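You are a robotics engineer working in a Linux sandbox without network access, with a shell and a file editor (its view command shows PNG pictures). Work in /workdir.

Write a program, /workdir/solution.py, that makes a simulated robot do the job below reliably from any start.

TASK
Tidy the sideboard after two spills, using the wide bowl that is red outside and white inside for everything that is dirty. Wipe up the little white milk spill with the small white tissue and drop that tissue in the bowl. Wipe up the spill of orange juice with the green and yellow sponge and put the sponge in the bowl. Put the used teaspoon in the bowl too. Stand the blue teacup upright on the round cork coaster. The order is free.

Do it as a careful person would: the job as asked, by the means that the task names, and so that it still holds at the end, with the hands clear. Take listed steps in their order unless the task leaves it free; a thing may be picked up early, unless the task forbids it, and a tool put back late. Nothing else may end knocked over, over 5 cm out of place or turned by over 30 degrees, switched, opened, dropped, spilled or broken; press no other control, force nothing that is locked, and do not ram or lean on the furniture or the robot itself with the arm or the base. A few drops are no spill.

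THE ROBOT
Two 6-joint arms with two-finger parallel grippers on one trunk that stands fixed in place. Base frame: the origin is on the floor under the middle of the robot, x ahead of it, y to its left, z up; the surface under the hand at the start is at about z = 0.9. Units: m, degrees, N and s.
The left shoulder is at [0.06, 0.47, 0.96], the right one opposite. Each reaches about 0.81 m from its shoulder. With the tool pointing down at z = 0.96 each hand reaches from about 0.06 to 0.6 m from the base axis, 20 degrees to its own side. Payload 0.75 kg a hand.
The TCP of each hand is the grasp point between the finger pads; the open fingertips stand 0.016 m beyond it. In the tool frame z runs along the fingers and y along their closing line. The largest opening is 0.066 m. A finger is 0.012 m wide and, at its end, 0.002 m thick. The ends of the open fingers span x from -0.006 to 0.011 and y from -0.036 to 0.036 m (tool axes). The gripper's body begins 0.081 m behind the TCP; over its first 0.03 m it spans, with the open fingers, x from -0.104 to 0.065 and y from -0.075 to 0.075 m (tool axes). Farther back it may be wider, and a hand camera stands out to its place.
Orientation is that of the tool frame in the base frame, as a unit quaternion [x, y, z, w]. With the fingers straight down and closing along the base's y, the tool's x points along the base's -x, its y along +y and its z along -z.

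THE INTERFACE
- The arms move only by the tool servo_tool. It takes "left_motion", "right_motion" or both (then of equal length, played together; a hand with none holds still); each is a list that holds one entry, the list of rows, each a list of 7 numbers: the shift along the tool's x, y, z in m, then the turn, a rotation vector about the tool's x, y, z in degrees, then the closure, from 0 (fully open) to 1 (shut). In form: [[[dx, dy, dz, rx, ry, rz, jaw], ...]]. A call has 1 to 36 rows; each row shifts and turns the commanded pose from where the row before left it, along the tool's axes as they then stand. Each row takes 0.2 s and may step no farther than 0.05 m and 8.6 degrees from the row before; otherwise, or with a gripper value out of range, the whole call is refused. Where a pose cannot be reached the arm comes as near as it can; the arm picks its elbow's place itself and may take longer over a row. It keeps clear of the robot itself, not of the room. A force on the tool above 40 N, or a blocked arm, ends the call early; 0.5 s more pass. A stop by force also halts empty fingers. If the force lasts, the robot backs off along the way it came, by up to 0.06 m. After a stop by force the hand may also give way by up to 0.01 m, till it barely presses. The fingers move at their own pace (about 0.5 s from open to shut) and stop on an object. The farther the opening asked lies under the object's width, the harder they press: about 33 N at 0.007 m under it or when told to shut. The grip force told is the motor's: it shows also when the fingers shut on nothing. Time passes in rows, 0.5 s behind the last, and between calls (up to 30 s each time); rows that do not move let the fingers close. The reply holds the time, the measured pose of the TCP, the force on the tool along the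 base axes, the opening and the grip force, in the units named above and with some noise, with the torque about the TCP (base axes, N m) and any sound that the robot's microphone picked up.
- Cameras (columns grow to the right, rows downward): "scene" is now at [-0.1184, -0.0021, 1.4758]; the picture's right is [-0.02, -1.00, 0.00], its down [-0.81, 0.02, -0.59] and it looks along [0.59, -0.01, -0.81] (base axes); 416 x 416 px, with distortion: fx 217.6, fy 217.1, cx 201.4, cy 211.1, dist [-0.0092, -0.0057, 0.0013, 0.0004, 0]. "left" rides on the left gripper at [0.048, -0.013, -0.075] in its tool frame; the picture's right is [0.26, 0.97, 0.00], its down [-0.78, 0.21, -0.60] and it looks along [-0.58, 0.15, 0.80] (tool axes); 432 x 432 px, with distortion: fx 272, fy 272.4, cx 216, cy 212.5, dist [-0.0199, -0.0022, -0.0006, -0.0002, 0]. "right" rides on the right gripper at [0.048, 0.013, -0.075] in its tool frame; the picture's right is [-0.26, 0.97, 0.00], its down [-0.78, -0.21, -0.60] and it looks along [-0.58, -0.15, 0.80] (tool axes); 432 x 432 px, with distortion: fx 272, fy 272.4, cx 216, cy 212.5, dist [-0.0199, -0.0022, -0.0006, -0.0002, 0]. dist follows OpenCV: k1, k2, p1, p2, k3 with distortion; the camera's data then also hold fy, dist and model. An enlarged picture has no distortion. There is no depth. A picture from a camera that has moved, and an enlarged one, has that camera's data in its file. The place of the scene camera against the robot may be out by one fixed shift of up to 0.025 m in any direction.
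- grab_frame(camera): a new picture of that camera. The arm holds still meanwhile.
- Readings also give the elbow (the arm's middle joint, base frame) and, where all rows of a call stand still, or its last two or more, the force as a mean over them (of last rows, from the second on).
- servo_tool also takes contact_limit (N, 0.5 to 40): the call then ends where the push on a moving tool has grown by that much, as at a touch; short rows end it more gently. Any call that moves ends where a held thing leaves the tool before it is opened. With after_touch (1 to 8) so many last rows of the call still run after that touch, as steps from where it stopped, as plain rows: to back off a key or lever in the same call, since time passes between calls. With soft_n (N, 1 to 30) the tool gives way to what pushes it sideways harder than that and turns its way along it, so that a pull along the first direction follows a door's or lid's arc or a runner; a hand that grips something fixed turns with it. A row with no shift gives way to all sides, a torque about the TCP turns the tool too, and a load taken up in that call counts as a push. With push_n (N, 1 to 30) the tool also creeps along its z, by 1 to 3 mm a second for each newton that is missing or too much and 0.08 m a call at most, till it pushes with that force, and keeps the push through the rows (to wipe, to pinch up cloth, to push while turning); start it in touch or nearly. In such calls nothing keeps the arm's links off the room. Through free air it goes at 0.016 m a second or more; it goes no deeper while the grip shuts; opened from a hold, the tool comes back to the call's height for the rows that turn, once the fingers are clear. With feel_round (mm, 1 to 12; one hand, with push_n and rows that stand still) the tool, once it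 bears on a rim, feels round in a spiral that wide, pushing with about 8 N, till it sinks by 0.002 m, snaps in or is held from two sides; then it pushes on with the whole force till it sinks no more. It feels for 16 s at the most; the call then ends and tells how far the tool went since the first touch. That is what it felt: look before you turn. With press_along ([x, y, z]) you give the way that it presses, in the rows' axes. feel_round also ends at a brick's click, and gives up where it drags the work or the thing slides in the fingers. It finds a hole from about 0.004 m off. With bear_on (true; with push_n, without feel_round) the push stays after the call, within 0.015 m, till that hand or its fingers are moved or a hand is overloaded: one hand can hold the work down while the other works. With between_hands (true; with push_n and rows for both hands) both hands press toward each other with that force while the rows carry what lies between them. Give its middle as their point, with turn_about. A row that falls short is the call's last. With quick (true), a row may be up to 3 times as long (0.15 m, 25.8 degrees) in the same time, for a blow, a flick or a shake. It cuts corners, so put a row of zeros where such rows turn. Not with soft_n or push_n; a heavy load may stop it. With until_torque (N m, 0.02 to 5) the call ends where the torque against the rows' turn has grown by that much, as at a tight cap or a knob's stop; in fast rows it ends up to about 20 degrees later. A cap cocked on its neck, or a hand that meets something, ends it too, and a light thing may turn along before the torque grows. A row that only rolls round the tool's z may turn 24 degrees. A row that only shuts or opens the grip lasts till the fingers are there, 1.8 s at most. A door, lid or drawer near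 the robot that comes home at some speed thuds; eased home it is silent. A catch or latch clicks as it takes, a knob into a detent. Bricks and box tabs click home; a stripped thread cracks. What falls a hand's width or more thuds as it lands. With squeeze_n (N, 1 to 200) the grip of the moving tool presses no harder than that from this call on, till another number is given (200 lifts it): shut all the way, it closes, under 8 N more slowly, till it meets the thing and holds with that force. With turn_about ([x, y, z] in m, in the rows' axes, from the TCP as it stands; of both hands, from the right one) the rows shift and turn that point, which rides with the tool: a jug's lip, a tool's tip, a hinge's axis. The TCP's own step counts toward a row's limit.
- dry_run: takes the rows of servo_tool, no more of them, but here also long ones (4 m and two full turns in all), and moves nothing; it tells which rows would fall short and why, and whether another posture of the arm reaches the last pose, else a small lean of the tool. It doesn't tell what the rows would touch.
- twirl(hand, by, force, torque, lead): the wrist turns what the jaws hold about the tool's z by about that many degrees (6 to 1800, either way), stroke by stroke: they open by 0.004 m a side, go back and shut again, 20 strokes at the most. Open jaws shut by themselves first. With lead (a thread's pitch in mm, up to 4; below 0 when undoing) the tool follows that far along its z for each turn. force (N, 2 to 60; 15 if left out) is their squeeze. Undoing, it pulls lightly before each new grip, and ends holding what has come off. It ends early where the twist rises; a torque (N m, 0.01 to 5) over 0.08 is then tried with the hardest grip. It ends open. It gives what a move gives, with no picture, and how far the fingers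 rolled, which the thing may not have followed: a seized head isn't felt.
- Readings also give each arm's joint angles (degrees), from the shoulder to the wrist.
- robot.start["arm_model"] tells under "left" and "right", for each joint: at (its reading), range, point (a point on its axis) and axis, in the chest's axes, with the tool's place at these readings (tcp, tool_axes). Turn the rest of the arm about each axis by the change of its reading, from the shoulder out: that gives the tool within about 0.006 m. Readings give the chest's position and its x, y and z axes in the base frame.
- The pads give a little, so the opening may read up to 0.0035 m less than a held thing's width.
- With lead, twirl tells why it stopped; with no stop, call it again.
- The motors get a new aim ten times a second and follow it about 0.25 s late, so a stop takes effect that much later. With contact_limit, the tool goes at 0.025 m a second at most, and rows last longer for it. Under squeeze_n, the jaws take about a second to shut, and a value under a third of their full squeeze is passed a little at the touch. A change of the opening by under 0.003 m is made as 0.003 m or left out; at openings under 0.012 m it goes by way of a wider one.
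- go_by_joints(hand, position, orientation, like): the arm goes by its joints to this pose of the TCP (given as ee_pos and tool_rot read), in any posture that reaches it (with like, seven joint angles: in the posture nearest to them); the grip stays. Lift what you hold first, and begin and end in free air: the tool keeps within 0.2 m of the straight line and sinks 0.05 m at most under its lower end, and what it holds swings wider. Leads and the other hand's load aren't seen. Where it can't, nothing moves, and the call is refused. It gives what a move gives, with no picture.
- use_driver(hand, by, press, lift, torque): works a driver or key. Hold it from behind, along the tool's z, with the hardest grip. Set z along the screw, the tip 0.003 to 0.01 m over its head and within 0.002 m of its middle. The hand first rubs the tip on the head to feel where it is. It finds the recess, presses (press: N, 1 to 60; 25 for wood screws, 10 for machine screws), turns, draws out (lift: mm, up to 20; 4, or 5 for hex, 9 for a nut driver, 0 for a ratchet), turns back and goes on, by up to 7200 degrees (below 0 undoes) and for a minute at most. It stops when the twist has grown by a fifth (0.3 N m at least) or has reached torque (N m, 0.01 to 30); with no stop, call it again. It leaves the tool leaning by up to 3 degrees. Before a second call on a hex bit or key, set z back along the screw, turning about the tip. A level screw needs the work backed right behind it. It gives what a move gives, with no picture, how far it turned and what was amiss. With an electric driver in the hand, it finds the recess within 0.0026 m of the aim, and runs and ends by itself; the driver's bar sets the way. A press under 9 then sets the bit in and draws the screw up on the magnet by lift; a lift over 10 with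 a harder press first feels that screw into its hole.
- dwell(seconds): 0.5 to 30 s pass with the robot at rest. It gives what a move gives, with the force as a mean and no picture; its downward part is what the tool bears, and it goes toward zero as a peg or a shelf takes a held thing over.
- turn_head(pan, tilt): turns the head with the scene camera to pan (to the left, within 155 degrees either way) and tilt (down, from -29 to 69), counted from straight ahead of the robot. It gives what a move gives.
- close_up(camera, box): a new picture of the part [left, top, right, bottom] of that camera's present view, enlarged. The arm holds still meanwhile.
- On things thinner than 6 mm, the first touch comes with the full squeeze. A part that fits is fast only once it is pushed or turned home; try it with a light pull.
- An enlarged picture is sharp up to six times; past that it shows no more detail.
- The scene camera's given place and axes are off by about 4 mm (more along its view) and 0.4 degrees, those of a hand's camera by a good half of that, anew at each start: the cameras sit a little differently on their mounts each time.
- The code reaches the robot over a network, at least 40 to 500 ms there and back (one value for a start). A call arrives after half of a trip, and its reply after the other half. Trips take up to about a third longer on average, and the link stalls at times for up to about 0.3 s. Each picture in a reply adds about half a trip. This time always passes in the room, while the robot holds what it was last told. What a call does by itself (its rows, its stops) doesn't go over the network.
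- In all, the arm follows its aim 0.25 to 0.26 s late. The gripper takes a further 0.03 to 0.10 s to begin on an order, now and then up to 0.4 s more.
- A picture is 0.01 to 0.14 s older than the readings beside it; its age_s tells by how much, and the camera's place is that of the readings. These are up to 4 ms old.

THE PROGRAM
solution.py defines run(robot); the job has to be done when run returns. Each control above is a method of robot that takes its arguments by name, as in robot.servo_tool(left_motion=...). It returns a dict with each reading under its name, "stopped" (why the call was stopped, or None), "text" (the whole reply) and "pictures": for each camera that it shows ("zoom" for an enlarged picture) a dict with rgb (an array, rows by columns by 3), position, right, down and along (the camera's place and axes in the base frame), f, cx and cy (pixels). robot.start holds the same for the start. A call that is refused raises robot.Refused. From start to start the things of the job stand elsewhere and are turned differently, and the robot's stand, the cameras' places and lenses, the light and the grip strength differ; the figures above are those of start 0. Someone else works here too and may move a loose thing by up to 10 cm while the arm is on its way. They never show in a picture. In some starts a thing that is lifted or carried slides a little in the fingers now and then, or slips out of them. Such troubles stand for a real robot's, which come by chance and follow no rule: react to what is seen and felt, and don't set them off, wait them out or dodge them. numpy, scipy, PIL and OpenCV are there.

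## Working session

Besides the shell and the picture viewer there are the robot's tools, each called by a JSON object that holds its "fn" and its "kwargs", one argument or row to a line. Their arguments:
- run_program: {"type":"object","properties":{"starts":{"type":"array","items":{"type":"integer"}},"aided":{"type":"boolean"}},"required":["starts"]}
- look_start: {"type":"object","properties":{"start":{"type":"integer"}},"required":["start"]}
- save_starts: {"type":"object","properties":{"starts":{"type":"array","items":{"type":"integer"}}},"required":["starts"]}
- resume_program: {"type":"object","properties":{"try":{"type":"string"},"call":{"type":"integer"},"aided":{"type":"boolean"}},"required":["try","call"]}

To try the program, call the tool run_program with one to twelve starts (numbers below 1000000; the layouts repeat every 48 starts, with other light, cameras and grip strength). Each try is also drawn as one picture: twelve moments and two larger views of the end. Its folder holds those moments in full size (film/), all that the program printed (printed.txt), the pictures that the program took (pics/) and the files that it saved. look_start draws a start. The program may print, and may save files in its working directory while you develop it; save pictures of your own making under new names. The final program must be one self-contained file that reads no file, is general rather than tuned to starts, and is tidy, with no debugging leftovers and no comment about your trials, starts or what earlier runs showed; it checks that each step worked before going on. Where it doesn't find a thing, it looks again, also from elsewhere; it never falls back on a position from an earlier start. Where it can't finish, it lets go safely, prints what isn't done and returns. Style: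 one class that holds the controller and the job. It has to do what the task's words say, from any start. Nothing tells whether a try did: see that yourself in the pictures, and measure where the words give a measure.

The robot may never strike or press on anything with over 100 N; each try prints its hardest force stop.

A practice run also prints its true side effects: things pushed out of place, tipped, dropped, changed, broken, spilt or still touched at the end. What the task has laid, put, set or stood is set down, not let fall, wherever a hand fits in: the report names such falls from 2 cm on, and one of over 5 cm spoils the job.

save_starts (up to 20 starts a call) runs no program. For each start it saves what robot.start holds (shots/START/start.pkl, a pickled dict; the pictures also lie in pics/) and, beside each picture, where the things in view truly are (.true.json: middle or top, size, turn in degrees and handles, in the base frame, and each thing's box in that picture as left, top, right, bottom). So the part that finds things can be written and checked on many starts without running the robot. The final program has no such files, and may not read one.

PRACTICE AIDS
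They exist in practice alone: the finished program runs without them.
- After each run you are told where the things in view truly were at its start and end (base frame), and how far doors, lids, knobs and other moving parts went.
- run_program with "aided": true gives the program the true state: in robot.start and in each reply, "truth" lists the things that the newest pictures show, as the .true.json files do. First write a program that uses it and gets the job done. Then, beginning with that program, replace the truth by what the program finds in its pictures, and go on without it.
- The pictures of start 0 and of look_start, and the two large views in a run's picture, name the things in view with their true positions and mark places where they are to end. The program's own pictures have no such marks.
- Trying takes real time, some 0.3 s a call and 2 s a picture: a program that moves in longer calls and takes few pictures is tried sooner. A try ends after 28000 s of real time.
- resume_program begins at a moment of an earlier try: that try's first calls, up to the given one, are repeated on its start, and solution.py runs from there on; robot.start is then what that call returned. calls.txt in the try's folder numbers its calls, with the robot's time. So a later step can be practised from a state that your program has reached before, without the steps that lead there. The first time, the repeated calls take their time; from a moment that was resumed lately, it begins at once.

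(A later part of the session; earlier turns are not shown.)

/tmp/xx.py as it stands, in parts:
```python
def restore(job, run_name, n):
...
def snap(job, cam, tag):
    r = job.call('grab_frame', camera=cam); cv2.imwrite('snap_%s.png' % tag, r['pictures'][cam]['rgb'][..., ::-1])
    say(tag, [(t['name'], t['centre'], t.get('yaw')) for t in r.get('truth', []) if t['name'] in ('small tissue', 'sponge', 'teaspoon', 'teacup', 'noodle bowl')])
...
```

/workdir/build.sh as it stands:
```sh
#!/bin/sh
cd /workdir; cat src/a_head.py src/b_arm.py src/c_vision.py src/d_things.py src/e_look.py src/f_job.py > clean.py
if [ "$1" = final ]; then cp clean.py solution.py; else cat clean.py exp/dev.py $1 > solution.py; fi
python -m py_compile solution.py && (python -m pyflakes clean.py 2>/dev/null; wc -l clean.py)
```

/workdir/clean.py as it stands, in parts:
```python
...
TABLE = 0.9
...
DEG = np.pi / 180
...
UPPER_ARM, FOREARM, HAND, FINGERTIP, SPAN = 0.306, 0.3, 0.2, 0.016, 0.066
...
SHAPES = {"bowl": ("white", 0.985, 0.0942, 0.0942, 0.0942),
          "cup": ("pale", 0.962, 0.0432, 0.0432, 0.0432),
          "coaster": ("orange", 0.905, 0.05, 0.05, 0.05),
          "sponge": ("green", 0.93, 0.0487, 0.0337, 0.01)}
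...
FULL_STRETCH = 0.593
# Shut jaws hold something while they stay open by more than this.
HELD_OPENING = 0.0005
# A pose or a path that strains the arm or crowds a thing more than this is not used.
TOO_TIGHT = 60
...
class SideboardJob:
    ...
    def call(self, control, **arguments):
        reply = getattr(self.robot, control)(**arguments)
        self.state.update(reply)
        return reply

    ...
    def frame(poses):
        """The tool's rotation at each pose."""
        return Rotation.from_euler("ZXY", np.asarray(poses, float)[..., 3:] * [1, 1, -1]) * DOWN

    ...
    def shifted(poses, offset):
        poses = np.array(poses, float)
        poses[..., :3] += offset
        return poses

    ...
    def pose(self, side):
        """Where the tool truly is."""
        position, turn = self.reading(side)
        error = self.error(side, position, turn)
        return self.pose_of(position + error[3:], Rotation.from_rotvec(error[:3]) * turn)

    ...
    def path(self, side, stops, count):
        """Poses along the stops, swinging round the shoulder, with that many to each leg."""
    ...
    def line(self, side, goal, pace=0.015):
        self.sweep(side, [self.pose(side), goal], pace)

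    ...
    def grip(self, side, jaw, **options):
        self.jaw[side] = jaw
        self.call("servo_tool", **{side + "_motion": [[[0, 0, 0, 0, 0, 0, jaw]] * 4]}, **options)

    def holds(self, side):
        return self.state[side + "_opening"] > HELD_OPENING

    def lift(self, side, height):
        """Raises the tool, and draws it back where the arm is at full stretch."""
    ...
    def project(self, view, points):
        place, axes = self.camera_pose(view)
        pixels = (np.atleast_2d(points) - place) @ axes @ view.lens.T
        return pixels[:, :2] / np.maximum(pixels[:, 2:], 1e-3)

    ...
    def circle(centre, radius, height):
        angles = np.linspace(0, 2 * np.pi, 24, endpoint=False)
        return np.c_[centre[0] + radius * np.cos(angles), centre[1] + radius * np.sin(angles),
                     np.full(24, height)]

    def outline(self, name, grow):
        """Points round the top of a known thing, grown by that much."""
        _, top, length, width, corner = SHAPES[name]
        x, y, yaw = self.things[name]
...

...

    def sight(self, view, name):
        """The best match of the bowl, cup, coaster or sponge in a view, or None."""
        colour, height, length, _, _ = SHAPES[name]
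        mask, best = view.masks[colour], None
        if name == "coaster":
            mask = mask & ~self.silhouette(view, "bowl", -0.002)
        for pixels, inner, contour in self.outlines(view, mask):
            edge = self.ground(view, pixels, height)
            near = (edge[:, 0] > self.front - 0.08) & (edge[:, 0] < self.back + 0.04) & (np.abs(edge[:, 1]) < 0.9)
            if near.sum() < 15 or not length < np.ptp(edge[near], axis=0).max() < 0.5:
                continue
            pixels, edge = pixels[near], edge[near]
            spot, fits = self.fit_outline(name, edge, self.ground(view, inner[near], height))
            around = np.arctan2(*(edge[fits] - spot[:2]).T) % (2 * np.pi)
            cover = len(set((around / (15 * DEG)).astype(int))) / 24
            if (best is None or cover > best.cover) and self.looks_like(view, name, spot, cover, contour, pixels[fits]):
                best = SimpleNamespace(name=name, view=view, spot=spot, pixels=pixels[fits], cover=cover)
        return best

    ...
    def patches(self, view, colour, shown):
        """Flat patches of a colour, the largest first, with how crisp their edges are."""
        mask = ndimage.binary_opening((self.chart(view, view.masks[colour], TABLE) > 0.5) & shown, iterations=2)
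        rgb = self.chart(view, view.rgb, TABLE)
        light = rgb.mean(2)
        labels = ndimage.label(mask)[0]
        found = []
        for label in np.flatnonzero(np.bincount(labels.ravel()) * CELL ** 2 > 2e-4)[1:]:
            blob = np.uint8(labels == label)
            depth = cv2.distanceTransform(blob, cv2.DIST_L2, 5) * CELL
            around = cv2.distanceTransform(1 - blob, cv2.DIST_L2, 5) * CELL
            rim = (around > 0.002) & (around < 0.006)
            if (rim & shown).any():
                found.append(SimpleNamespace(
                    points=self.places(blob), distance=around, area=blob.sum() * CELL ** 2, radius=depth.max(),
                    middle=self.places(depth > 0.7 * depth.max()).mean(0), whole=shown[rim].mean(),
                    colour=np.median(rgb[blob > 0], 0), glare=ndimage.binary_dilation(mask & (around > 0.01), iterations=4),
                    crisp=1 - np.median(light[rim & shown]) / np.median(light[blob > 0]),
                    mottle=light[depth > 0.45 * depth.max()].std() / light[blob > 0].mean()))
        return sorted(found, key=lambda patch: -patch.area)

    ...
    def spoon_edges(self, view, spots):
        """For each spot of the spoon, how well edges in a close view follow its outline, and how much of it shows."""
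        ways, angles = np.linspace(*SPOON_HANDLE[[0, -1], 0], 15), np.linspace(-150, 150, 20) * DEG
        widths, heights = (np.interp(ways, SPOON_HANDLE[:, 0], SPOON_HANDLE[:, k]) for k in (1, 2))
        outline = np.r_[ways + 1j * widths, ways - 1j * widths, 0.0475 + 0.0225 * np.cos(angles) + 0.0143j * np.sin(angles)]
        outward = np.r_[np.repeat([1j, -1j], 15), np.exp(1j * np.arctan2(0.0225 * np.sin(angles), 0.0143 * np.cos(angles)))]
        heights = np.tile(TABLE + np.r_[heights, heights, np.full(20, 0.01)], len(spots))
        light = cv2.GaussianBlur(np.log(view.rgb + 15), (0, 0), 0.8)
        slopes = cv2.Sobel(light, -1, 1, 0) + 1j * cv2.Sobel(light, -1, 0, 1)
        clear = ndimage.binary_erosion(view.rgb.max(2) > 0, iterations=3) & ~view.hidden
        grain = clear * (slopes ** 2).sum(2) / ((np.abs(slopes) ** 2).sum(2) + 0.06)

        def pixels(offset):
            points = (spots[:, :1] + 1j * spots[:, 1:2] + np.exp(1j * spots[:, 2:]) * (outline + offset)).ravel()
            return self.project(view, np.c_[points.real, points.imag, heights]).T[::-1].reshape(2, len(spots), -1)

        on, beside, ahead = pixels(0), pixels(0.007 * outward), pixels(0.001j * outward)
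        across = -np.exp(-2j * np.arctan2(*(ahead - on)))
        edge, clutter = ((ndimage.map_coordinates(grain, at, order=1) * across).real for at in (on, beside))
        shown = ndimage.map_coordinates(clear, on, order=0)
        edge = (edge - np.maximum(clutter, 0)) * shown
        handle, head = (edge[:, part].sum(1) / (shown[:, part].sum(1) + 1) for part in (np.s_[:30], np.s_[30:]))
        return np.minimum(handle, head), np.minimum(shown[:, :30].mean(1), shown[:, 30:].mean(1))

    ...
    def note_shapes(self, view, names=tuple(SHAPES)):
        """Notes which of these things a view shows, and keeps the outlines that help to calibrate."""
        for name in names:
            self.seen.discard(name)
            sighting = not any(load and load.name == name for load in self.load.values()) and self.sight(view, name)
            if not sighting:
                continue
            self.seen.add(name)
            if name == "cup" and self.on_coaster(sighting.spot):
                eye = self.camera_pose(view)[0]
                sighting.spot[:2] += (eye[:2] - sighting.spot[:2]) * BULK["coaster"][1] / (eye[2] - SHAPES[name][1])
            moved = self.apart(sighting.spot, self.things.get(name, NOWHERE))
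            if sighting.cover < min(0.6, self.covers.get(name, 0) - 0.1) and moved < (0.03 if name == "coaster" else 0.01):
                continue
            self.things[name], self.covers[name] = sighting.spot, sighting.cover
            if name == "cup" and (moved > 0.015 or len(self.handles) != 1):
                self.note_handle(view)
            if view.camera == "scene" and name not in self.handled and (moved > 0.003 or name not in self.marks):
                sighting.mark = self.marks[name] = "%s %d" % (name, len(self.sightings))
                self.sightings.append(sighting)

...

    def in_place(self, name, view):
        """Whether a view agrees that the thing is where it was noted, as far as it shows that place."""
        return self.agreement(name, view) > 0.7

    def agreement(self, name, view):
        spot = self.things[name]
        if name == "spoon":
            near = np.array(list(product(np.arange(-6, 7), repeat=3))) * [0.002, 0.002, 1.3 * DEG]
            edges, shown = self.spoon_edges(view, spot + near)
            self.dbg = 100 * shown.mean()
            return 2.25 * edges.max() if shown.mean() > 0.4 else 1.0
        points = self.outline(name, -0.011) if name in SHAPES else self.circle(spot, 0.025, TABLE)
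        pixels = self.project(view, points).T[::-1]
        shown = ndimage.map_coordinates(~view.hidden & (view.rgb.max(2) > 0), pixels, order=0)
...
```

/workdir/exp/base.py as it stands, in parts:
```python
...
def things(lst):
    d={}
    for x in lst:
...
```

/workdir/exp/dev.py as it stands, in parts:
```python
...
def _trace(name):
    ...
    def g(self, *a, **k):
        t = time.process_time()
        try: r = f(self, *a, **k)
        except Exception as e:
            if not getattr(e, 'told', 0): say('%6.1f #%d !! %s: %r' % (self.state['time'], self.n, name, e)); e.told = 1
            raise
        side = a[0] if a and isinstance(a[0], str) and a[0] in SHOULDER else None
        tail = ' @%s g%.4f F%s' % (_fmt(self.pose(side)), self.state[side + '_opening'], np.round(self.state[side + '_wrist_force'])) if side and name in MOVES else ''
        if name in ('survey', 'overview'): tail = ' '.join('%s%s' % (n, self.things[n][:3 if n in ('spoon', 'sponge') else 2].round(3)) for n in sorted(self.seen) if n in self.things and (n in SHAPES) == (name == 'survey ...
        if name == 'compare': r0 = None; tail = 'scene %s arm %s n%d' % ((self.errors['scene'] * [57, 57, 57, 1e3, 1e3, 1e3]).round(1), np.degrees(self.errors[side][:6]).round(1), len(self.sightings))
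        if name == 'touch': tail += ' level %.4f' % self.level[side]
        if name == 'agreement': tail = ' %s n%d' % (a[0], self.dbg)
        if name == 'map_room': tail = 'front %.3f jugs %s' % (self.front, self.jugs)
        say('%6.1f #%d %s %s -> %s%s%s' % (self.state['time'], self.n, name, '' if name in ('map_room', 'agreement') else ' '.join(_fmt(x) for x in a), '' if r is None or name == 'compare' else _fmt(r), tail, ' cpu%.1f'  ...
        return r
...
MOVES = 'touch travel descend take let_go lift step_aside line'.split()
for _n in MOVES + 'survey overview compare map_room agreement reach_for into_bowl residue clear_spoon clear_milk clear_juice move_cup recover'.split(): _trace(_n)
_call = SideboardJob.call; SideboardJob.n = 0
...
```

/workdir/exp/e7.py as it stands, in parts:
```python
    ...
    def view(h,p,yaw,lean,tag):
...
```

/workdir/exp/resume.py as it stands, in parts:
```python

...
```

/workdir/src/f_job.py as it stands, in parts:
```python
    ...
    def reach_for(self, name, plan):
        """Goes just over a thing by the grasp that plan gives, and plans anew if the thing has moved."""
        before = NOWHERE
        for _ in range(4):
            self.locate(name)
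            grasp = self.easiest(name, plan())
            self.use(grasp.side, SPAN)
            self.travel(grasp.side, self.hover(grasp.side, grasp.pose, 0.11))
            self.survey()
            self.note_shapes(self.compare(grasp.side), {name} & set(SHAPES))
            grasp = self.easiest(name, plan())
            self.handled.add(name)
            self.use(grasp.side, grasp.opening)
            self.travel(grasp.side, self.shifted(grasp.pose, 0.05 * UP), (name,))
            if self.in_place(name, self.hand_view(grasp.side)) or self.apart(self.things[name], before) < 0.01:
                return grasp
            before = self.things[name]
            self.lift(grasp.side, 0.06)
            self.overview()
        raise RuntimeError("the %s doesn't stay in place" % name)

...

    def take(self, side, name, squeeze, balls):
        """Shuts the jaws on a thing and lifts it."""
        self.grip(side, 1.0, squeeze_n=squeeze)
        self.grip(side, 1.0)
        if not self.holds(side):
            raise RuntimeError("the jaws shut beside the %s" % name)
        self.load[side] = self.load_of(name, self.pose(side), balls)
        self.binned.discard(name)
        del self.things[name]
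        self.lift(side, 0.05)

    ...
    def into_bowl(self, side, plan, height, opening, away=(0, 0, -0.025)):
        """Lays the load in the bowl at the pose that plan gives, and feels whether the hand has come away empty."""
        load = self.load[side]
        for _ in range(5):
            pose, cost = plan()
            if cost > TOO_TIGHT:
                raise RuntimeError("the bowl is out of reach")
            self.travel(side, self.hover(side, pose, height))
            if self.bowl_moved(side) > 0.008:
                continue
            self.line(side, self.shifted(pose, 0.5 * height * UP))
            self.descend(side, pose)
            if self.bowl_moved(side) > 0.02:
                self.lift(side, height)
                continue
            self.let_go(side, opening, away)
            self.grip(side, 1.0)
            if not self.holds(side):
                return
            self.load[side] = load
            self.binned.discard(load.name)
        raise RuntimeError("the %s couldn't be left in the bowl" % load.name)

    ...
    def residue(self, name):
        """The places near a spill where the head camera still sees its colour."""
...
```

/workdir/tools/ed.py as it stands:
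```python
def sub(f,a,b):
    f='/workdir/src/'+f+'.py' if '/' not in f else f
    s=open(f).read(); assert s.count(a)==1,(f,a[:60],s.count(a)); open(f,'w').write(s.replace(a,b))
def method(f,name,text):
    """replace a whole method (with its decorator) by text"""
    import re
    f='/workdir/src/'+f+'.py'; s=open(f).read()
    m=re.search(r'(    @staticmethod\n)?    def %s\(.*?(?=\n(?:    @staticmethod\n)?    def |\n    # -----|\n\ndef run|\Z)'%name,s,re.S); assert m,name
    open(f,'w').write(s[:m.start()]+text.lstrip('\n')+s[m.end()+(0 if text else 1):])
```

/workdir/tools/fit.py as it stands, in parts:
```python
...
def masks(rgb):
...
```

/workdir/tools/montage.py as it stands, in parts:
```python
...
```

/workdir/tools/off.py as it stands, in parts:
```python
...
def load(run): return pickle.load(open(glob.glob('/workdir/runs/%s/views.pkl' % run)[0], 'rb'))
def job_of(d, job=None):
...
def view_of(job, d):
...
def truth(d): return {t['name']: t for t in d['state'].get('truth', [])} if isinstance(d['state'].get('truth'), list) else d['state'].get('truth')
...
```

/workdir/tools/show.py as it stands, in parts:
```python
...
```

```bash
cd /workdir; ls runs | wc -l; grep -l -E 'slipped|held thing' runs/*/log.txt runs/*/printed.txt 2>/dev/null | tr '\n' ' '; echo; grep -h -E 'slipped|held thing' runs/0{19,20,21,22,23,24,25,26}*/log.txt | cut -c1-200 | head -20; grep -E 'agreement|overview' runs/026_start67/log.txt | head -6 | cut -c1-150
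```

```text
70
runs/006_start9/log.txt runs/008_start9/log.txt runs/009_start9/log.txt runs/012_start9/log.txt runs/013_start9/log.txt runs/015_start9/log.txt 
  13.1 #14 overview  -> spoon[ 0.552  0.369 -2.653] tissue[ 0.417 -0.118] milk[ 0.522 -0.085]13 juice[0.344 0.337]25
  73.7 #67 overview  -> spoon[ 0.543  0.357 -2.688] tissue[ 0.407 -0.129] milk[ 0.512 -0.096]13 juice[0.336 0.326]25
  93.0 #77 agreement  -> 0.892 spoon n70
 118.4 #95 overview  -> spoon[ 0.572  0.446 -2.723] tissue[ 0.406 -0.127] milk[ 0.511 -0.094]13 juice[0.336 0.326]25
 131.6 #104 agreement  -> 1.000 spoon n15
 183.4 #140 overview  -> tissue[ 0.406 -0.127] milk[ 0.511 -0.094]13 juice[0.335 0.327]25
```

```bash
cd /workdir; python - <<'E'
import sys; sys.path.insert(0,'tools')
from ed import *
method('e_look','agreement','')
method('e_look','in_place','''    def in_place(self, name, view):
        """Whether a close view agrees that the thing is where it was noted, as far as it shows that place."""
        spot = self.things[name]
        if name == "spoon":
            near = np.array(list(product(np.arange(-6, 7), repeat=3))) * [0.002, 0.002, 1.3 * DEG]
            edges, shown = self.spoon_edges(view, spot + near)
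            return edges.max() > 0.31 or shown.mean() < 0.4
        points = self.outline(name, -0.011) if name in SHAPES else self.circle(spot, 0.025, TABLE)
        pixels = self.project(view, points).T[::-1]
        colours = view.masks["green"] | view.masks["yellow"] if name == "sponge" else view.masks["grey"]
        shown = ndimage.map_coordinates(~view.hidden & (view.rgb.max(2) > 0), pixels, order=0)
        return shown.sum() < 8 or ndimage.map_coordinates(colours, pixels, order=0)[shown].mean() > 0.7
''')
sub('a_head','''# Shut jaws hold something while they stay open by more than this.
HELD_OPENING = 0.0005
''','''# Shut jaws hold something while they stay open by more than this; for a firm hold the sponge needs more.
HELD_OPENING, SPONGE_OPENING = 0.0005, 0.004
''')
sub('f_job','''        if not self.holds(side):
            raise RuntimeError("the jaws shut beside the %s" % name)
''','''        self.check_hold(side, name)
''')
sub('f_job','''    def take(self, side, name''','''    def check_hold(self, side, name):
        if self.state[side + "_opening"] <= (SPONGE_OPENING if name == "sponge" else HELD_OPENING):
            raise RuntimeError("the jaws have no firm hold of the %s" % name)

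    def take(self, side, name''')
sub('f_job','''        load = self.load[side]
        for _ in range(5):
''','''        load = self.load[side]
        self.check_hold(side, load.name)
        for _ in range(5):
''')
sub('c_vision','''    def sight(self, view, name):
        """The best match of the bowl, cup, coaster or sponge in a view, or None."""
        colour, height, length, _, _ = SHAPES[name]
        mask, best = view.masks[colour], None
''','''    def sight(self, view, name, colour=None):
        """The best match of the bowl, cup, coaster or sponge in a view, or None."""
        usual, height, length, _, _ = SHAPES[name]
        mask, best = view.masks[colour or usual], None
''')
sub('e_look','''            sighting = not any(load and load.name == name for load in self.load.values()) and self.sight(view, name)
            if not sighting:
                continue
''','''            if any(load and load.name == name for load in self.load.values()):
                continue
            sighting = self.sight(view, name)
            if not sighting and name == "sponge" and name in self.handled:
                sighting = self.sight(view, name, "yellow")
            if not sighting:
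                continue
''')
sub('/workdir/exp/dev.py',"if name == 'agreement': tail = ' %s n%d' % (a[0], self.dbg)","if name == 'in_place': tail = ' %s' % a[0]")
sub('/workdir/exp/dev.py',"('map_room', 'agreement')","('map_room', 'in_place')")
sub('/workdir/exp/dev.py',"map_room agreement reach_for","map_room in_place reach_for")
E
./build.sh; awk 'length>120{print FILENAME":"FNR": "length}' src/*.py; cat > /tmp/y.py <<'E'
import sys,glob; sys.path.insert(0,'/workdir/tools')
from off import *
for run in ('025_start67','025_start54','026_start70'):
    for d in load(run):
        if 'dist' in d['pic'] and d['cam']=='scene': continue
        job=job_of(d); job.front,job.jugs=d['room']; job.back=job.front+.45; v=view_of(job,d)
        y=job.sight(v,'sponge','yellow')
        if y:
            g=job.sight(v,'sponge'); T=truth(d)
            print(run,d['n'],d['cam'],'yellow',y.spot,round(y.cover,2),'green',g and g.spot,T and T.get('sponge',{}).get('centre'))
E
python /tmp/y.py
```

```text
1450 clean.py
src/d_things.py:69: 124
src/d_things.py:106: 124
src/d_things.py:107: 124
src/e_look.py:58: 123
025_start67 247 scene yellow [0.374 0.092 0.22 ] 0.62 green None [0.345, 0.083, 0.967]
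025_start67 267 scene yellow [0.374 0.092 0.228] 0.62 green None [0.345, 0.083, 0.967]
025_start67 282 scene yellow [0.374 0.092 0.226] 0.67 green None [0.345, 0.083, 0.967]
```

```bash
cd /workdir; python - <<'E'
import sys; sys.path.insert(0,'tools')
from ed import *
sub('d_things','''                    colour=np.median(rgb[blob > 0], 0), glare=ndimage.binary_dilation(mask & (around > 0.01), iterations=4),
''','''                    colour=np.median(rgb[blob > 0], 0),
                    glare=ndimage.binary_dilation(mask & (around > 0.01), iterations=4),
''')
sub('d_things','''        outline = np.r_[ways + 1j * widths, ways - 1j * widths, 0.0475 + 0.0225 * np.cos(angles) + 0.0143j * np.sin(angles)]
        outward = np.r_[np.repeat([1j, -1j], 15), np.exp(1j * np.arctan2(0.0225 * np.sin(angles), 0.0143 * np.cos(angles)))]
''','''        cos, sin = np.cos(angles), np.sin(angles)
        outline = np.r_[ways + 1j * widths, ways - 1j * widths, 0.0475 + 0.0225 * cos + 0.0143j * sin]
        outward = np.r_[np.repeat([1j, -1j], 15), np.exp(1j * np.arctan2(0.0225 * sin, 0.0143 * cos))]
''')
sub('e_look','''            if sighting.cover < min(0.6, self.covers.get(name, 0) - 0.1) and moved < (0.03 if name == "coaster" else 0.01):
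                continue
''','''            poorer = sighting.cover < min(0.6, self.covers.get(name, 0) - 0.1)
            if poorer and moved < (0.03 if name == "coaster" else 0.01):
                continue
''')
E
./build.sh; cat > tools/brief.sh <<'E'
#!/bin/bash
for d in /workdir/runs/$1*; do echo "== $(basename $d) $(grep -E 'take .* (sponge|spoon|cup)' $d/log.txt | sed -E 's/.*take (l|r)[a-z]* ([a-z]+).* g0\.0*([0-9]+).*/\2:\3/' | tr '\n' ' ') $(tail -1 $d/log.txt | cut -c1-90)"; grep -E '!!|stop:|text:|residue.*(arr|\[\[)|in_place.*False' $d/log.txt | cut -c1-170; done
E
chmod +x tools/brief.sh; tools/brief.sh 026
```

```text
1453 clean.py
== 026_start118 spoon:16 sponge:94 cup:46  done ['spoon', 'tissue', 'sponge', 'cup'] ['juice', 'milk'] cpu 42
 109.7 #89 !! take: RuntimeError('the jaws shut beside the spoon')
== 026_start67 spoon:61 sponge:94 cup:65  done ['spoon', 'tissue', 'sponge', 'cup'] ['juice', 'milk'] cpu 42
 104.5 #88 !! take: RuntimeError('the jaws shut beside the spoon')
== 026_start70 spoon:17 sponge:97 cup:40  done ['spoon', 'tissue', 'sponge', 'cup'] ['juice', 'milk'] cpu 37
== 026_start80 spoon:17 sponge:113 cup:24 cup:65  done ['spoon', 'tissue', 'cup'] ['juice', 'milk'] cpu 71
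   text: ['heard: thud, thud']
 360.4 #270 !! reach_for: RuntimeError('the sponge was not found')
 421.4 #300 !! reach_for: RuntimeError('the sponge was not found')
 581.7 #405 !! reach_for: RuntimeError('the sponge was not found')
 643.0 #435 !! reach_for: RuntimeError('the sponge was not found')
 703.9 #465 !! reach_for: RuntimeError('the sponge was not found')
 764.7 #495 !! reach_for: RuntimeError('the sponge was not found')
 825.5 #525 !! reach_for: RuntimeError('the sponge was not found')
 886.5 #555 !! reach_for: RuntimeError('the sponge was not found')
```

{"fn": "run_program", "kwargs": {
  "starts": [128,96,101,102,109,117,124,127,133,134],
  "aided": true
}}

```text
start 128: the program ran to its end; ended at 443 s after 356 calls; force stops 0; side effects: none; picture: runs/028_start128/film.png
truly, at the start (base frame, m): small tissue middle [0.459, -0.083, 0.905], its own corners [[0.398, -0.063, 0.9], [0.44, -0.151, 0.9], [0.525, -0.113, 0.906], [0.479, -0.017, 0.9]], 92% lying open; noodle bowl middle [0.386, 0.087, 0.942], turned -3.0 degrees; teaspoon middle [0.635, 0.246, 0.907], turned -114.0 degrees; sponge middle [0.431, 0.244, 0.916]; teacup middle [0.357, -0.234, 0.931], turned -146.0 degrees; coaster top [0.596, 0.081, 0.906], turned -63.0 degrees; purple towel middle [0.628, -0.568, 1.111], its own corners [[0.639, -0.306, 0.903], [0.53, -0.881, 0.906], [0.739, -0.922, 1.101], [0.751, -0.26, 1.101]], 24% lying open; spare vacuum jug middle [0.645, -0.405, 1.067], turned 107.0 degrees; spare vacuum jug middle [0.645, -0.58, 1.067], turned 107.0 degrees; coaster middle [0.596, 0.081, 0.903], turned -63.0 degrees
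truly, at the end (base frame, m): small tissue middle [0.4, 0.08, 0.927], its own corners [[0.384, 0.067, 0.934], [0.405, 0.051, 0.919], [0.425, 0.094, 0.919], [0.38, 0.109, 0.926]], 21% lying open; noodle bowl middle [0.387, 0.087, 0.942], turned -2.0 degrees; teaspoon middle [0.359, 0.086, 0.947], turned -4.0 degrees; sponge middle [0.397, 0.089, 0.964]; teacup middle [0.594, 0.093, 0.937], turned 75.0 degrees; water jug middle [0.582, 0.624, 1.058], turned -11.0 degrees; water jug lid middle [0.602, 0.62, 1.226], turned to -0.0 degrees (shut 0.0, open 80.0)
truly, parts that move: water jug lid turns from 0 (shut) to 80 (open) degrees: -0 at the start, -0 to -0 on the way, -0 at the end; jug end drawer slides from 0 (shut) to 268 (open) mm: 0 at the start, 0 to 0 on the way, 0 at the end; centre drawer slides from 0 (shut) to 268 (open) mm: 0 at the start, 0 to 0 on the way, 0 at the end; towel end drawer slides from 0 (shut) to 268 (open) mm: 0 at the start, 0 to 0 on the way, 0 at the end

start 96: the program ran to its end; ended at 410 s after 299 calls; force stops 0; side effects: none; picture: runs/028_start96/film.png
truly, at the start (base frame, m): small tissue middle [0.409, -0.133, 0.905], its own corners [[0.348, -0.113, 0.9], [0.39, -0.201, 0.9], [0.475, -0.163, 0.906], [0.429, -0.067, 0.9]], 92% lying open; noodle bowl middle [0.344, 0.038, 0.942], turned 87.0 degrees; teaspoon middle [0.536, 0.386, 0.907], turned -96.0 degrees; sponge middle [0.336, 0.201, 0.916]; teacup middle [0.3, -0.286, 0.931], turned -30.0 degrees; coaster top [0.545, 0.035, 0.906], turned -52.0 degrees; spare vacuum jug middle [0.595, -0.455, 1.067], turned 107.0 degrees; purple towel middle [0.578, -0.618, 1.111], its own corners [[0.589, -0.356, 0.903], [0.48, -0.931,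 0.906], [0.689, -0.972, 1.101], [0.701, -0.31, 1.101]], 24% lying open; spare vacuum jug middle [0.595, -0.63, 1.067], turned 107.0 degrees; coaster middle [0.545, 0.035, 0.903], turned -52.0 degrees; spare vacuum jug middle [0.594, -0.805, 1.055], turned 107.0 degrees
truly, at the end (base frame, m): small tissue middle [0.318, 0.032, 0.922], its own corners [[0.311, 0.047, 0.913], [0.303, 0.014, 0.934], [0.307, -0.001, 0.935], [0.336, 0.034, 0.921]], 14% lying open; noodle bowl middle [0.344, 0.038, 0.942], turned 87.0 degrees; teaspoon middle [0.322, 0.017, 0.948], turned 44.0 degrees; sponge middle [0.35, 0.041, 0.964]; teacup middle [0.551, 0.036, 0.937], turned 12.0 degrees; coaster top [0.545, 0.035, 0.906], turned -52.0 degrees; water jug lid middle [0.552, 0.57, 1.226], turned to -0.0 degrees (shut 0.0, open 80.0); water jug middle [0.532, 0.574, 1.058], turned -11.0 degrees; purple towel middle [0.578, -0.618, 1.111], its own corners [[0.589, -0.356, 0.903], [0.48, -0.931, 0.906], [0.689, -0.972, 1.101], [0.701, -0.31, 1.101]], 24% lying open; spare vacuum jug middle [0.595, -0.63, 1.067], turned 107.0 degrees
truly, parts that move: water jug lid turns from 0 (shut) to 80 (open) degrees: -0 at the start, -0 to -0 on the way, -0 at the end; jug end drawer slides from 0 (shut) to 268 (open) mm: 0 at the start, 0 to 0 on the way, 0 at the end; centre drawer slides from 0 (shut) to 268 (open) mm: 0 at the start, 0 to 0 on the way, 0 at the end; towel end drawer slides from 0 (shut) to 268 (open) mm: 0 at the start, 0 to 0 on the way, 0 at the end

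start 101: the program ran to its end; ended at 385 s after 302 calls; force stops 0; side effects: none; picture: runs/028_start101/film.png
truly, at the start (base frame, m): small tissue middle [0.409, -0.283, 0.905], its own corners [[0.348, -0.263, 0.9], [0.39, -0.351, 0.9], [0.475, -0.313, 0.906], [0.429, -0.217, 0.9]], 92% lying open; noodle bowl middle [0.313, -0.104, 0.942], turned -1.0 degrees; teaspoon middle [0.484, 0.173, 0.907], turned -111.0 degrees; sponge middle [0.298, 0.049, 0.916]; teacup middle [0.287, -0.317, 0.931], turned -98.0 degrees; coaster top [0.579, -0.056, 0.906], turned 98.0 degrees; water jug lid middle [0.552, 0.42, 1.226], turned to -0.0 degrees (shut 0.0, open 80.0); water jug middle [0.533, 0.423, 1.058], turned -11.0 degrees; coaster middle [0.579, -0.056, 0.903], turned 98.0 degrees; centre drawer middle [0.404, -0.289, 0.748], slid to 0.0 (shut 0.0, open 0.268)
truly, at the end (base frame, m): small tissue middle [0.307, -0.092, 0.923], its own corners [[0.286, -0.102, 0.909], [0.318, -0.118, 0.917], [0.34, -0.088, 0.91], [0.301, -0.084, 0.911]], 21% lying open; noodle bowl middle [0.313, -0.104, 0.942], turned 0.0 degrees; teaspoon middle [0.306, -0.132, 0.948], turned 89.0 degrees; sponge middle [0.312, -0.102, 0.956]; teacup middle [0.573, -0.071, 0.937], turned -85.0 degrees; purple towel middle [0.577, -0.768, 1.111], its own corners [[0.589, -0.506, 0.903], [0.48, -1.081, 0.906], [0.689, -1.122, 1.101], [0.701, -0.46, 1.101]], 24% lying open; spare vacuum jug middle [0.595, -0.78, 1.067], turned 107.0 degrees
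truly, parts that move: water jug lid turns from 0 (shut) to 80 (open) degrees: -0 at the start, -0 to -0 on the way, -0 at the end; centre drawer slides from 0 (shut) to 268 (open) mm: 0 at the start, 0 to 0 on the way, 0 at the end; jug end drawer slides from 0 (shut) to 268 (open) mm: 0 at the start, 0 to 0 on the way, 0 at the end

start 102: the program ran to its end; ended at 367 s after 283 calls; force stops 0; side effects: none; picture: runs/028_start102/film.png
truly, at the start (base frame, m): small tissue middle [0.409, 0.017, 0.905], its own corners [[0.348, 0.037, 0.9], [0.39, -0.051, 0.9], [0.475, -0.013, 0.906], [0.429, 0.083, 0.9]], 92% lying open; noodle bowl middle [0.37, 0.19, 0.942], turned -90.0 degrees; teaspoon middle [0.549, 0.35, 0.907], turned -26.0 degrees; sponge middle [0.339, 0.368, 0.916]; teacup middle [0.334, -0.136, 0.931], turned -165.0 degrees; coaster top [0.571, 0.19, 0.906], turned -96.0 degrees; purple towel middle [0.578, -0.468, 1.111], its own corners [[0.589, -0.206, 0.903], [0.48, -0.781, 0.906], [0.689, -0.822, 1.101], [0.701, -0.16, 1.101]], 24% lying open; spare vacuum jug middle [0.595, -0.48, 1.067], turned 107.0 degrees; spare vacuum jug middle [0.594, -0.655, 1.055], turned 107.0 degrees; spare vacuum jug middle [0.595, -0.305, 1.067], turned 107.0 degrees; coaster middle [0.571, 0.19, 0.903], turned -96.0 degrees; towel end drawer middle [0.404, -0.53, 0.748], slid to 0.0 (shut 0.0, open 0.268)
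truly, at the end (base frame, m): small tissue middle [0.374, 0.185, 0.932], its own corners [[0.402, 0.19, 0.95], [0.359, 0.2, 0.92], [0.332, 0.17, 0.929], [0.389, 0.179, 0.916]], 18% lying open; noodle bowl middle [0.372, 0.185, 0.942], turned -98.0 degrees; teaspoon middle [0.397, 0.197, 0.947], turned -158.0 degrees; sponge middle [0.396, 0.184, 0.966]; teacup middle [0.561, 0.188, 0.937], turned -160.0 degrees; water jug lid middle [0.552, 0.72, 1.226], turned to -0.0 degrees (shut 0.0, open 80.0); water jug middle [0.532, 0.724, 1.058], turned -11.0 degrees; spare vacuum jug middle [0.594, -0.655, 1.055], turned 107.0 degrees
truly, parts that move: towel end drawer slides from 0 (shut) to 268 (open) mm: 0 at the start, 0 to 0 on the way, 0 at the end; water jug lid turns from 0 (shut) to 80 (open) degrees: -0 at the start, -0 to -0 on the way, -0 at the end; jug end drawer slides from 0 (shut) to 268 (open) mm: 0 at the start, 0 to 0 on the way, 0 at the end; centre drawer slides from 0 (shut) to 268 (open) mm: 0 at the start, 0 to 0 on the way, 0 at the end

start 109: the program ran to its end; ended at 396 s after 324 calls; force stops 0; side effects: none; picture: runs/028_start109/film.png
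truly, at the start (base frame, m): small tissue middle [0.409, -0.183, 0.905], its own corners [[0.348, -0.163, 0.9], [0.39, -0.251, 0.9], [0.475, -0.213, 0.906], [0.429, -0.117, 0.9]], 92% lying open; noodle bowl middle [0.37, -0.01, 0.942], turned -90.0 degrees; teaspoon middle [0.579, 0.25, 0.907], turned -51.0 degrees; sponge middle [0.303, 0.139, 0.916]; teacup middle [0.308, -0.333, 0.931], turned -109.0 degrees; coaster top [0.601, 0.102, 0.906], turned -177.0 degrees; coaster middle [0.601, 0.102, 0.903], turned -177.0 degrees
truly, at the end (base frame, m): small tissue middle [0.386, -0.039, 0.925], its own corners [[0.36, -0.062, 0.935], [0.4, -0.048, 0.933], [0.408, -0.021, 0.92], [0.352, -0.017, 0.91]], 20% lying open; noodle bowl middle [0.37, -0.01, 0.942], turned -90.0 degrees; teaspoon middle [0.363, 0.018, 0.947], turned -65.0 degrees; sponge middle [0.379, 0.006, 0.96]; teacup middle [0.6, 0.095, 0.937], turned -74.0 degrees; purple towel middle [0.577, -0.668, 1.111], its own corners [[0.589, -0.406, 0.903], [0.48, -0.981, 0.906], [0.689, -1.022, 1.101], [0.701, -0.36, 1.101]], 24% lying open; water jug lid middle [0.552, 0.52, 1.226], turned to -0.0 degrees (shut 0.0, open 80.0); water jug middle [0.533, 0.523, 1.058], turned -11.0 degrees; spare vacuum jug middle [0.595, -0.68, 1.067], turned 107.0 degrees
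truly, parts that move: water jug lid turns from 0 (shut) to 80 (open) degrees: -0 at the start, -0 to -0 on the way, -0 at the end; jug end drawer slides from 0 (shut) to 268 (open) mm: 0 at the start, 0 to 0 on the way, 0 at the end; centre drawer slides from 0 (shut) to 268 (open) mm: 0 at the start, 0 to 0 on the way, 0 at the end; towel end drawer slides from 0 (shut) to 268 (open) mm: 0 at the start, 0 to 0 on the way, 0 at the end

start 117: the program ran to its end; ended at 561 s after 384 calls; force stops 0; side effects: none; picture: runs/028_start117/film.png
truly, at the start (base frame, m): small tissue middle [0.459, -0.133, 0.905], its own corners [[0.398, -0.113, 0.9], [0.44, -0.201, 0.9], [0.525, -0.163, 0.906], [0.479, -0.067, 0.9]], 92% lying open; noodle bowl middle [0.42, 0.04, 0.942], turned -90.0 degrees; teaspoon middle [0.586, 0.357, 0.907], turned 87.0 degrees; sponge middle [0.443, 0.204, 0.916]; teacup middle [0.371, -0.279, 0.931], turned -13.0 degrees; coaster top [0.586, 0.093, 0.906], turned 87.0 degrees; coaster middle [0.586, 0.093, 0.903], turned 87.0 degrees
truly, at the end (base frame, m): small tissue middle [0.415, 0.027, 0.919], its own corners [[0.398, 0.017, 0.921], [0.435, 0.01, 0.913], [0.454, 0.031, 0.932], [0.411, 0.046, 0.908]], 23% lying open; noodle bowl middle [0.42, 0.04, 0.942], turned -90.0 degrees; teaspoon middle [0.427, 0.07, 0.948], turned -84.0 degrees; sponge middle [0.422, 0.041, 0.955]; teacup middle [0.594, 0.085, 0.937], turned -44.0 degrees; water jug lid middle [0.602, 0.57, 1.226], turned to -0.0 degrees (shut 0.0, open 80.0); water jug middle [0.583, 0.573, 1.058], turned -11.0 degrees
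truly, parts that move: water jug lid turns from 0 (shut) to 80 (open) degrees: -0 at the start, -0 to -0 on the way, -0 at the end; jug end drawer slides from 0 (shut) to 268 (open) mm: 0 at the start, 0 to 0 on the way, 0 at the end; centre drawer slides from 0 (shut) to 268 (open) mm: 0 at the start, 0 to 0 on the way, 0 at the end; towel end drawer slides from 0 (shut) to 268 (open) mm: 0 at the start, 0 to 0 on the way, 0 at the end

start 124: the program ran to its end; ended at 404 s after 302 calls; force stops 0; side effects: tissue on the floor; picture: runs/028_start124/film.png
truly, at the start (base frame, m): small tissue middle [0.409, -0.183, 0.905], its own corners [[0.348, -0.163, 0.9], [0.39, -0.251, 0.9], [0.475, -0.213, 0.906], [0.429, -0.117, 0.9]], 92% lying open; noodle bowl middle [0.37, -0.01, 0.942], turned -90.0 degrees; teaspoon middle [0.612, 0.238, 0.907], turned -109.0 degrees; sponge middle [0.325, 0.15, 0.916]; teacup middle [0.293, -0.327, 0.931], turned -44.0 degrees; coaster top [0.552, 0.048, 0.906], turned -130.0 degrees; coaster middle [0.552, 0.048, 0.903], turned -130.0 degrees
truly, at the end (base frame, m): small tissue middle [0.169, -0.683, 0.007], its own corners [[0.176, -0.648, 0.0], [0.183, -0.688, 0.0], [0.194, -0.673, 0.005], [0.131, -0.691, 0.025]], 21% lying open; noodle bowl middle [0.37, -0.01, 0.942], turned -90.0 degrees; teaspoon middle [0.339, 0.038, 0.954], turned -73.0 degrees; sponge middle [0.359, -0.001, 0.951]; teacup middle [0.56, 0.057, 0.937], turned 20.0 degrees; coaster top [0.552, 0.049, 0.906], turned -131.0 degrees; purple towel middle [0.578, -0.668, 1.111], its own corners [[0.589, -0.406, 0.903], [0.48, -0.981, 0.906], [0.689, -1.022, 1.101], [0.701, -0.36, 1.101]], 24% lying open; water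 jug lid middle [0.552, 0.52, 1.226], turned to -0.0 degrees (shut 0.0, open 80.0); water jug middle [0.532, 0.524, 1.058], turned -11.0 degrees; spare vacuum jug middle [0.595, -0.68, 1.067], turned 107.0 degrees
truly, parts that move: water jug lid turns from 0 (shut) to 80 (open) degrees: -0 at the start, -0 to -0 on the way, -0 at the end; jug end drawer slides from 0 (shut) to 268 (open) mm: 0 at the start, 0 to 0 on the way, 0 at the end; centre drawer slides from 0 (shut) to 268 (open) mm: 0 at the start, 0 to 0 on the way, 0 at the end; towel end drawer slides from 0 (shut) to 268 (open) mm: 0 at the start, 0 to 0 on the way, 0 at the end

start 127: the program ran to its end; ended at 511 s after 317 calls; force stops 0; side effects: none; picture: runs/028_start127/film.png
truly, at the start (base frame, m): small tissue middle [0.409, 0.017, 0.905], its own corners [[0.348, 0.037, 0.9], [0.39, -0.051, 0.9], [0.475, -0.013, 0.906], [0.429, 0.083, 0.9]], 92% lying open; noodle bowl middle [0.37, 0.19, 0.942], turned -90.0 degrees; teaspoon middle [0.595, 0.412, 0.907], turned -23.0 degrees; sponge middle [0.325, 0.35, 0.916]; teacup middle [0.274, -0.108, 0.931], turned -176.0 degrees; coaster top [0.609, 0.242, 0.906], turned -171.0 degrees; purple towel middle [0.578, -0.468, 1.111], its own corners [[0.589, -0.206, 0.903], [0.48, -0.781, 0.906], [0.689, -0.822, 1.101], [0.701, -0.16, 1.101]], 24% lying open; spare vacuum jug middle [0.595, -0.48, 1.067], turned 107.0 degrees; spare vacuum jug middle [0.595, -0.305, 1.067], turned 107.0 degrees; spare vacuum jug middle [0.594, -0.655, 1.055], turned 107.0 degrees; coaster middle [0.609, 0.242, 0.903], turned -171.0 degrees; towel end drawer middle [0.404, -0.53, 0.748], slid to 0.0 (shut 0.0, open 0.268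)
truly, at the end (base frame, m): small tissue middle [0.365, 0.163, 0.932], its own corners [[0.353, 0.185, 0.913], [0.387, 0.149, 0.932], [0.393, 0.168, 0.94], [0.353, 0.185, 0.916]], 15% lying open; noodle bowl middle [0.371, 0.18, 0.942], turned -103.0 degrees; teaspoon middle [0.398, 0.158, 0.949], turned 166.0 degrees; sponge middle [0.395, 0.178, 0.964]; teacup middle [0.597, 0.233, 0.937], turned -131.0 degrees; water jug lid middle [0.552, 0.72, 1.226], turned to -0.0 degrees (shut 0.0, open 80.0); water jug middle [0.532, 0.724, 1.058], turned -11.0 degrees
truly, parts that move: towel end drawer slides from 0 (shut) to 268 (open) mm: 0 at the start, 0 to 0 on the way, 0 at the end; water jug lid turns from 0 (shut) to 80 (open) degrees: -0 at the start, -0 to -0 on the way, -0 at the end; jug end drawer slides from 0 (shut) to 268 (open) mm: 0 at the start, 0 to 0 on the way, 0 at the end; centre drawer slides from 0 (shut) to 268 (open) mm: 0 at the start, 0 to 0 on the way, 0 at the end

start 133: the program ran to its end; ended at 394 s after 284 calls; force stops 0; side effects: none; picture: runs/028_start133/film.png
truly, at the start (base frame, m): small tissue middle [0.409, 0.017, 0.905], its own corners [[0.348, 0.037, 0.9], [0.39, -0.051, 0.9], [0.475, -0.013, 0.906], [0.429, 0.083, 0.9]], 92% lying open; noodle bowl middle [0.347, 0.186, 0.942], turned -91.0 degrees; teaspoon middle [0.547, 0.344, 0.907], turned 13.0 degrees; sponge middle [0.287, 0.346, 0.916]; teacup middle [0.339, -0.145, 0.931], turned -86.0 degrees; coaster top [0.588, 0.218, 0.906], turned 68.0 degrees; purple towel middle [0.578, -0.468, 1.111], its own corners [[0.589, -0.206, 0.903], [0.48, -0.781, 0.906], [0.689, -0.822, 1.101], [0.701, -0.16, 1.101]], 24% lying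 open; spare vacuum jug middle [0.595, -0.48, 1.067], turned 107.0 degrees; spare vacuum jug middle [0.595, -0.305, 1.067], turned 107.0 degrees; spare vacuum jug middle [0.594, -0.655, 1.055], turned 107.0 degrees; coaster middle [0.588, 0.218, 0.903], turned 68.0 degrees; towel end drawer middle [0.404, -0.53, 0.748], slid to 0.0 (shut 0.0, open 0.268)
truly, at the end (base frame, m): small tissue middle [0.332, 0.164, 0.922], its own corners [[0.344, 0.195, 0.938], [0.314, 0.147, 0.932], [0.371, 0.158, 0.93], [0.343, 0.168, 0.92]], 24% lying open; noodle bowl middle [0.347, 0.186, 0.942], turned -91.0 degrees; teaspoon middle [0.371, 0.209, 0.949], turned -134.0 degrees; sponge middle [0.363, 0.188, 0.962]; teacup middle [0.584, 0.209, 0.937], turned -77.0 degrees; water jug lid middle [0.552, 0.72, 1.226], turned to -0.0 degrees (shut 0.0, open 80.0); water jug middle [0.532, 0.724, 1.058], turned -11.0 degrees; wooden serving board middle [0.25, -1.02, 0.909], turned -86.0 degrees
truly, parts that move: towel end drawer slides from 0 (shut) to 268 (open) mm: 0 at the start, 0 to 0 on the way, 0 at the end; water jug lid turns from 0 (shut) to 80 (open) degrees: -0 at the start, -0 to -0 on the way, -0 at the end; jug end drawer slides from 0 (shut) to 268 (open) mm: 0 at the start, 0 to 0 on the way, 0 at the end; centre drawer slides from 0 (shut) to 268 (open) mm: 0 at the start, 0 to 0 on the way, 0 at the end

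start 134: the program ran to its end; ended at 405 s after 331 calls; force stops 0; side effects: none; picture: runs/028_start134/film.png
truly, at the start (base frame, m): small tissue middle [0.409, -0.183, 0.905], its own corners [[0.348, -0.163, 0.9], [0.39, -0.251, 0.9], [0.475, -0.213, 0.906], [0.429, -0.117, 0.9]], 92% lying open; noodle bowl middle [0.37, -0.01, 0.942], turned -90.0 degrees; teaspoon middle [0.469, 0.171, 0.907], turned 95.0 degrees; sponge middle [0.295, 0.171, 0.916]; teacup middle [0.386, -0.316, 0.931], turned -88.0 degrees; coaster top [0.597, 0.098, 0.906], turned 63.0 degrees; coaster middle [0.597, 0.098, 0.903], turned 63.0 degrees
truly, at the end (base frame, m): small tissue middle [0.353, -0.004, 0.917], its own corners [[0.324, 0.003, 0.932], [0.36, -0.018, 0.909], [0.388, -0.025, 0.935], [0.354, 0.004, 0.922]], 14% lying open; noodle bowl middle [0.37, -0.01, 0.942], turned -90.0 degrees; teaspoon middle [0.402, -0.03, 0.948], turned 144.0 degrees; sponge middle [0.371, -0.014, 0.951]; teacup middle [0.595, 0.081, 0.937], turned -81.0 degrees; purple towel middle [0.577, -0.668, 1.111], its own corners [[0.589, -0.406, 0.903], [0.48, -0.981, 0.906], [0.689, -1.022, 1.101], [0.701, -0.36, 1.101]], 24% lying open; water jug lid middle [0.552, 0.52, 1.226], turned to -0.0 degrees (shut 0.0, open 80.0); water jug middle [0.533, 0.523, 1.058], turned -11.0 degrees; spare vacuum jug middle [0.595, -0.68, 1.067], turned 107.0 degrees
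truly, parts that move: water jug lid turns from 0 (shut) to 80 (open) degrees: -0 at the start, -0 to -0 on the way, -0 at the end; jug end drawer slides from 0 (shut) to 268 (open) mm: 0 at the start, 0 to 0 on the way, 0 at the end; centre drawer slides from 0 (shut) to 268 (open) mm: 0 at the start, 0 to 0 on the way, 0 at the end
```

```bash
cd /workdir; tools/brief.sh 028; sed -n '/residue milk/,/overview/p' runs/028_start124/log.txt | cut -c1-190; cd tools; python - <<'E'
from show import *
D=load('028_start124')
for d in D:
    T=truth(d)
    if 145<d['n']<195: print(d['n'],d['cam'],d['load'],T and T.get('small tissue',{}).get('centre'))
E
```

```text
== 028_start101 spoon:54 sponge:103 cup:62  done ['spoon', 'tissue', 'sponge', 'cup'] ['juice', 'milk'] cpu 37
 196.6 #160 residue milk -> arr(29, 2)
== 028_start102 spoon:53 sponge:84 cup:74  done ['spoon', 'tissue', 'sponge', 'cup'] ['juice', 'milk'] cpu 42
== 028_start109 spoon:54 sponge:82 cup:37 cup:85  done ['spoon', 'tissue', 'sponge', 'cup'] ['juice', 'milk'] cpu 49
== 028_start117 spoon:20 sponge:94 cup:39 cup:43 cup:47  done ['spoon', 'tissue', 'sponge', 'cup'] ['juice', 'milk'] cpu 55
 227.4 #159 residue milk -> arr(21, 2)
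== 028_start124 spoon:17 sponge:78 cup:65  done ['spoon', 'tissue', 'sponge', 'cup'] ['juice', 'milk'] cpu 43
== 028_start127 spoon:20 sponge:78 cup:43  done ['spoon', 'tissue', 'sponge', 'cup'] ['juice', 'milk'] cpu 39
== 028_start128 spoon:15 sponge:69 cup:25 cup:61  done ['spoon', 'tissue', 'sponge', 'cup'] ['juice', 'milk'] cpu 51
== 028_start133 spoon:55 sponge:91 cup:62  done ['spoon', 'tissue', 'sponge', 'cup'] ['juice', 'milk'] cpu 40
== 028_start134 spoon:51 sponge:108 cup:36 cup:54  done ['spoon', 'tissue', 'sponge', 'cup'] ['juice', 'milk'] cpu 47
== 028_start96 spoon:58 sponge:93 cup:78  done ['spoon', 'tissue', 'sponge', 'cup'] ['juice', 'milk'] cpu 49
  96.6 #76 in_place  -> False spoon
 230.5 #172 residue milk -> arr(5, 2)
 201.2 #160 residue milk -> []
 206.5 #161 travel right [0.355 -0.037 1.099 h60 r-2 l20] ->  @[0.351 -0.041 1.098 h60 r-1 l20] g0.0020 F[-13. -20. -13.]
 206.5 #164 survey  -> bowl[ 0.371 -0.013] coaster[0.554 0.047] cup[ 0.283 -0.322] sponge[0.326 0.148 1.558] H[-40. 140.] 
 208.7 #165 line right [0.366 -0.021 1.049 h60 r-2 l20] ->  @[0.363 -0.023 1.054 h60 r-1 l21] g0.0020 F[2. 5. 8.]
 211.1 #167 line right [0.366 -0.021 1.011 h60 r-2 l20] 0.010 ->  @[0.368 -0.020 1.016 h60 r-2 l19] g0.0020 F[4. 5. 8.]
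 212.9 #169 descend right [0.366 -0.021 0.999 h60 r-2 l20] ->  @[0.367 -0.021 0.998 h60 r-2 l19] g0.0020 F[ 7. 10.  6.]
 212.9 #172 survey  -> bowl[ 0.371 -0.013] coaster[0.552 0.045] cup[ 0.283 -0.322] sponge[0.326 0.148 1.559] H[-40. 140.] 
 216.8 #174 line right [0.363 -0.028 1.019 h60 r-2 l19] 0.008 ->  @[0.364 -0.028 1.004 h60 r-2 l17] g0.0503 F[-2. -2. -9.]
 219.2 #175 lift right 0.090 ->  @[0.344 -0.057 1.084 h59 r-2 l15] g0.0503 F[14. 20.  9.]
 219.2 #175 let_go right 0.050 (0, 0, -0.025) ->  @[0.344 -0.057 1.084 h59 r-2 l15] g0.0503 F[14. 20.  9.]
 221.0 #176 into_bowl right  0.100 0.050 -> 
 221.0 #176 clear_milk  ->  cpu4.7
 227.4 #177 travel right [0.170 -0.660 1.160 h-60 r0 l0] ->  @[0.167 -0.660 1.150 h-60 r1 l-1] g0.0000 F[ -3.   9. -12.]
 227.4 #180 survey  -> bowl[ 0.371 -0.013] coaster[0.553 0.045] cup[ 0.283 -0.323] sponge[0.326 0.148 1.559] H[-40. 140.] 
 227.4 #180 overview  ->  juice[0.345 0.27 ]26
160 scene {'left': None, 'right': 'tissue'} [0.419, -0.296, 0.936]
164 scene {'left': None, 'right': 'tissue'} [0.35, -0.03, 1.082]
172 scene {'left': None, 'right': 'tissue'} [0.365, -0.009, 0.981]
180 scene {'left': None, 'right': None} [0.158, -0.647, 1.122]
184 scene {'left': None, 'right': None} [0.158, -0.647, 1.124]
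186 left {'left': None, 'right': None} [0.159, -0.647, 1.124]
189 left {'left': None, 'right': None} [0.159, -0.647, 1.124]
```

```bash
cd /workdir; cat > /tmp/x.py <<'E'
def zoom(job, tag, at):
    u = job.project(job.wide, at)[0].astype(int)
    r = job.call('close_up', camera='scene', box=[int(u[0]) - 45, int(u[1]) - 55, int(u[0]) + 45, int(u[1]) + 35]); cv2.imwrite('snap_%s.png' % tag, r['pictures']['zoom']['rgb'][..., ::-1])
def experiment(job):
    restore(job, '028_start124', 172); side = 'right'
    job.jaw[side] = 1.0
    def both(t): snap(job, side, t + 'h'); zoom(job, t + 's', job.pose(side)[:3])
    both('0')
    job.grip(side, 1 - 0.05 / SPAN, squeeze_n=200); both('1')
    job.lead[side][2] = 0.008
    job.line(side, job.shifted(job.pose(side), job.frame(job.pose(side)).apply([0, 0, -0.025])), 0.008)
    job.lift(side, 0.09); both('2')
    job.grip(side, 1.0); both('3')
E
cat exp/resume.py /tmp/x.py > /tmp/xx.py; ./build.sh /tmp/xx.py
```

```text
1453 clean.py
```

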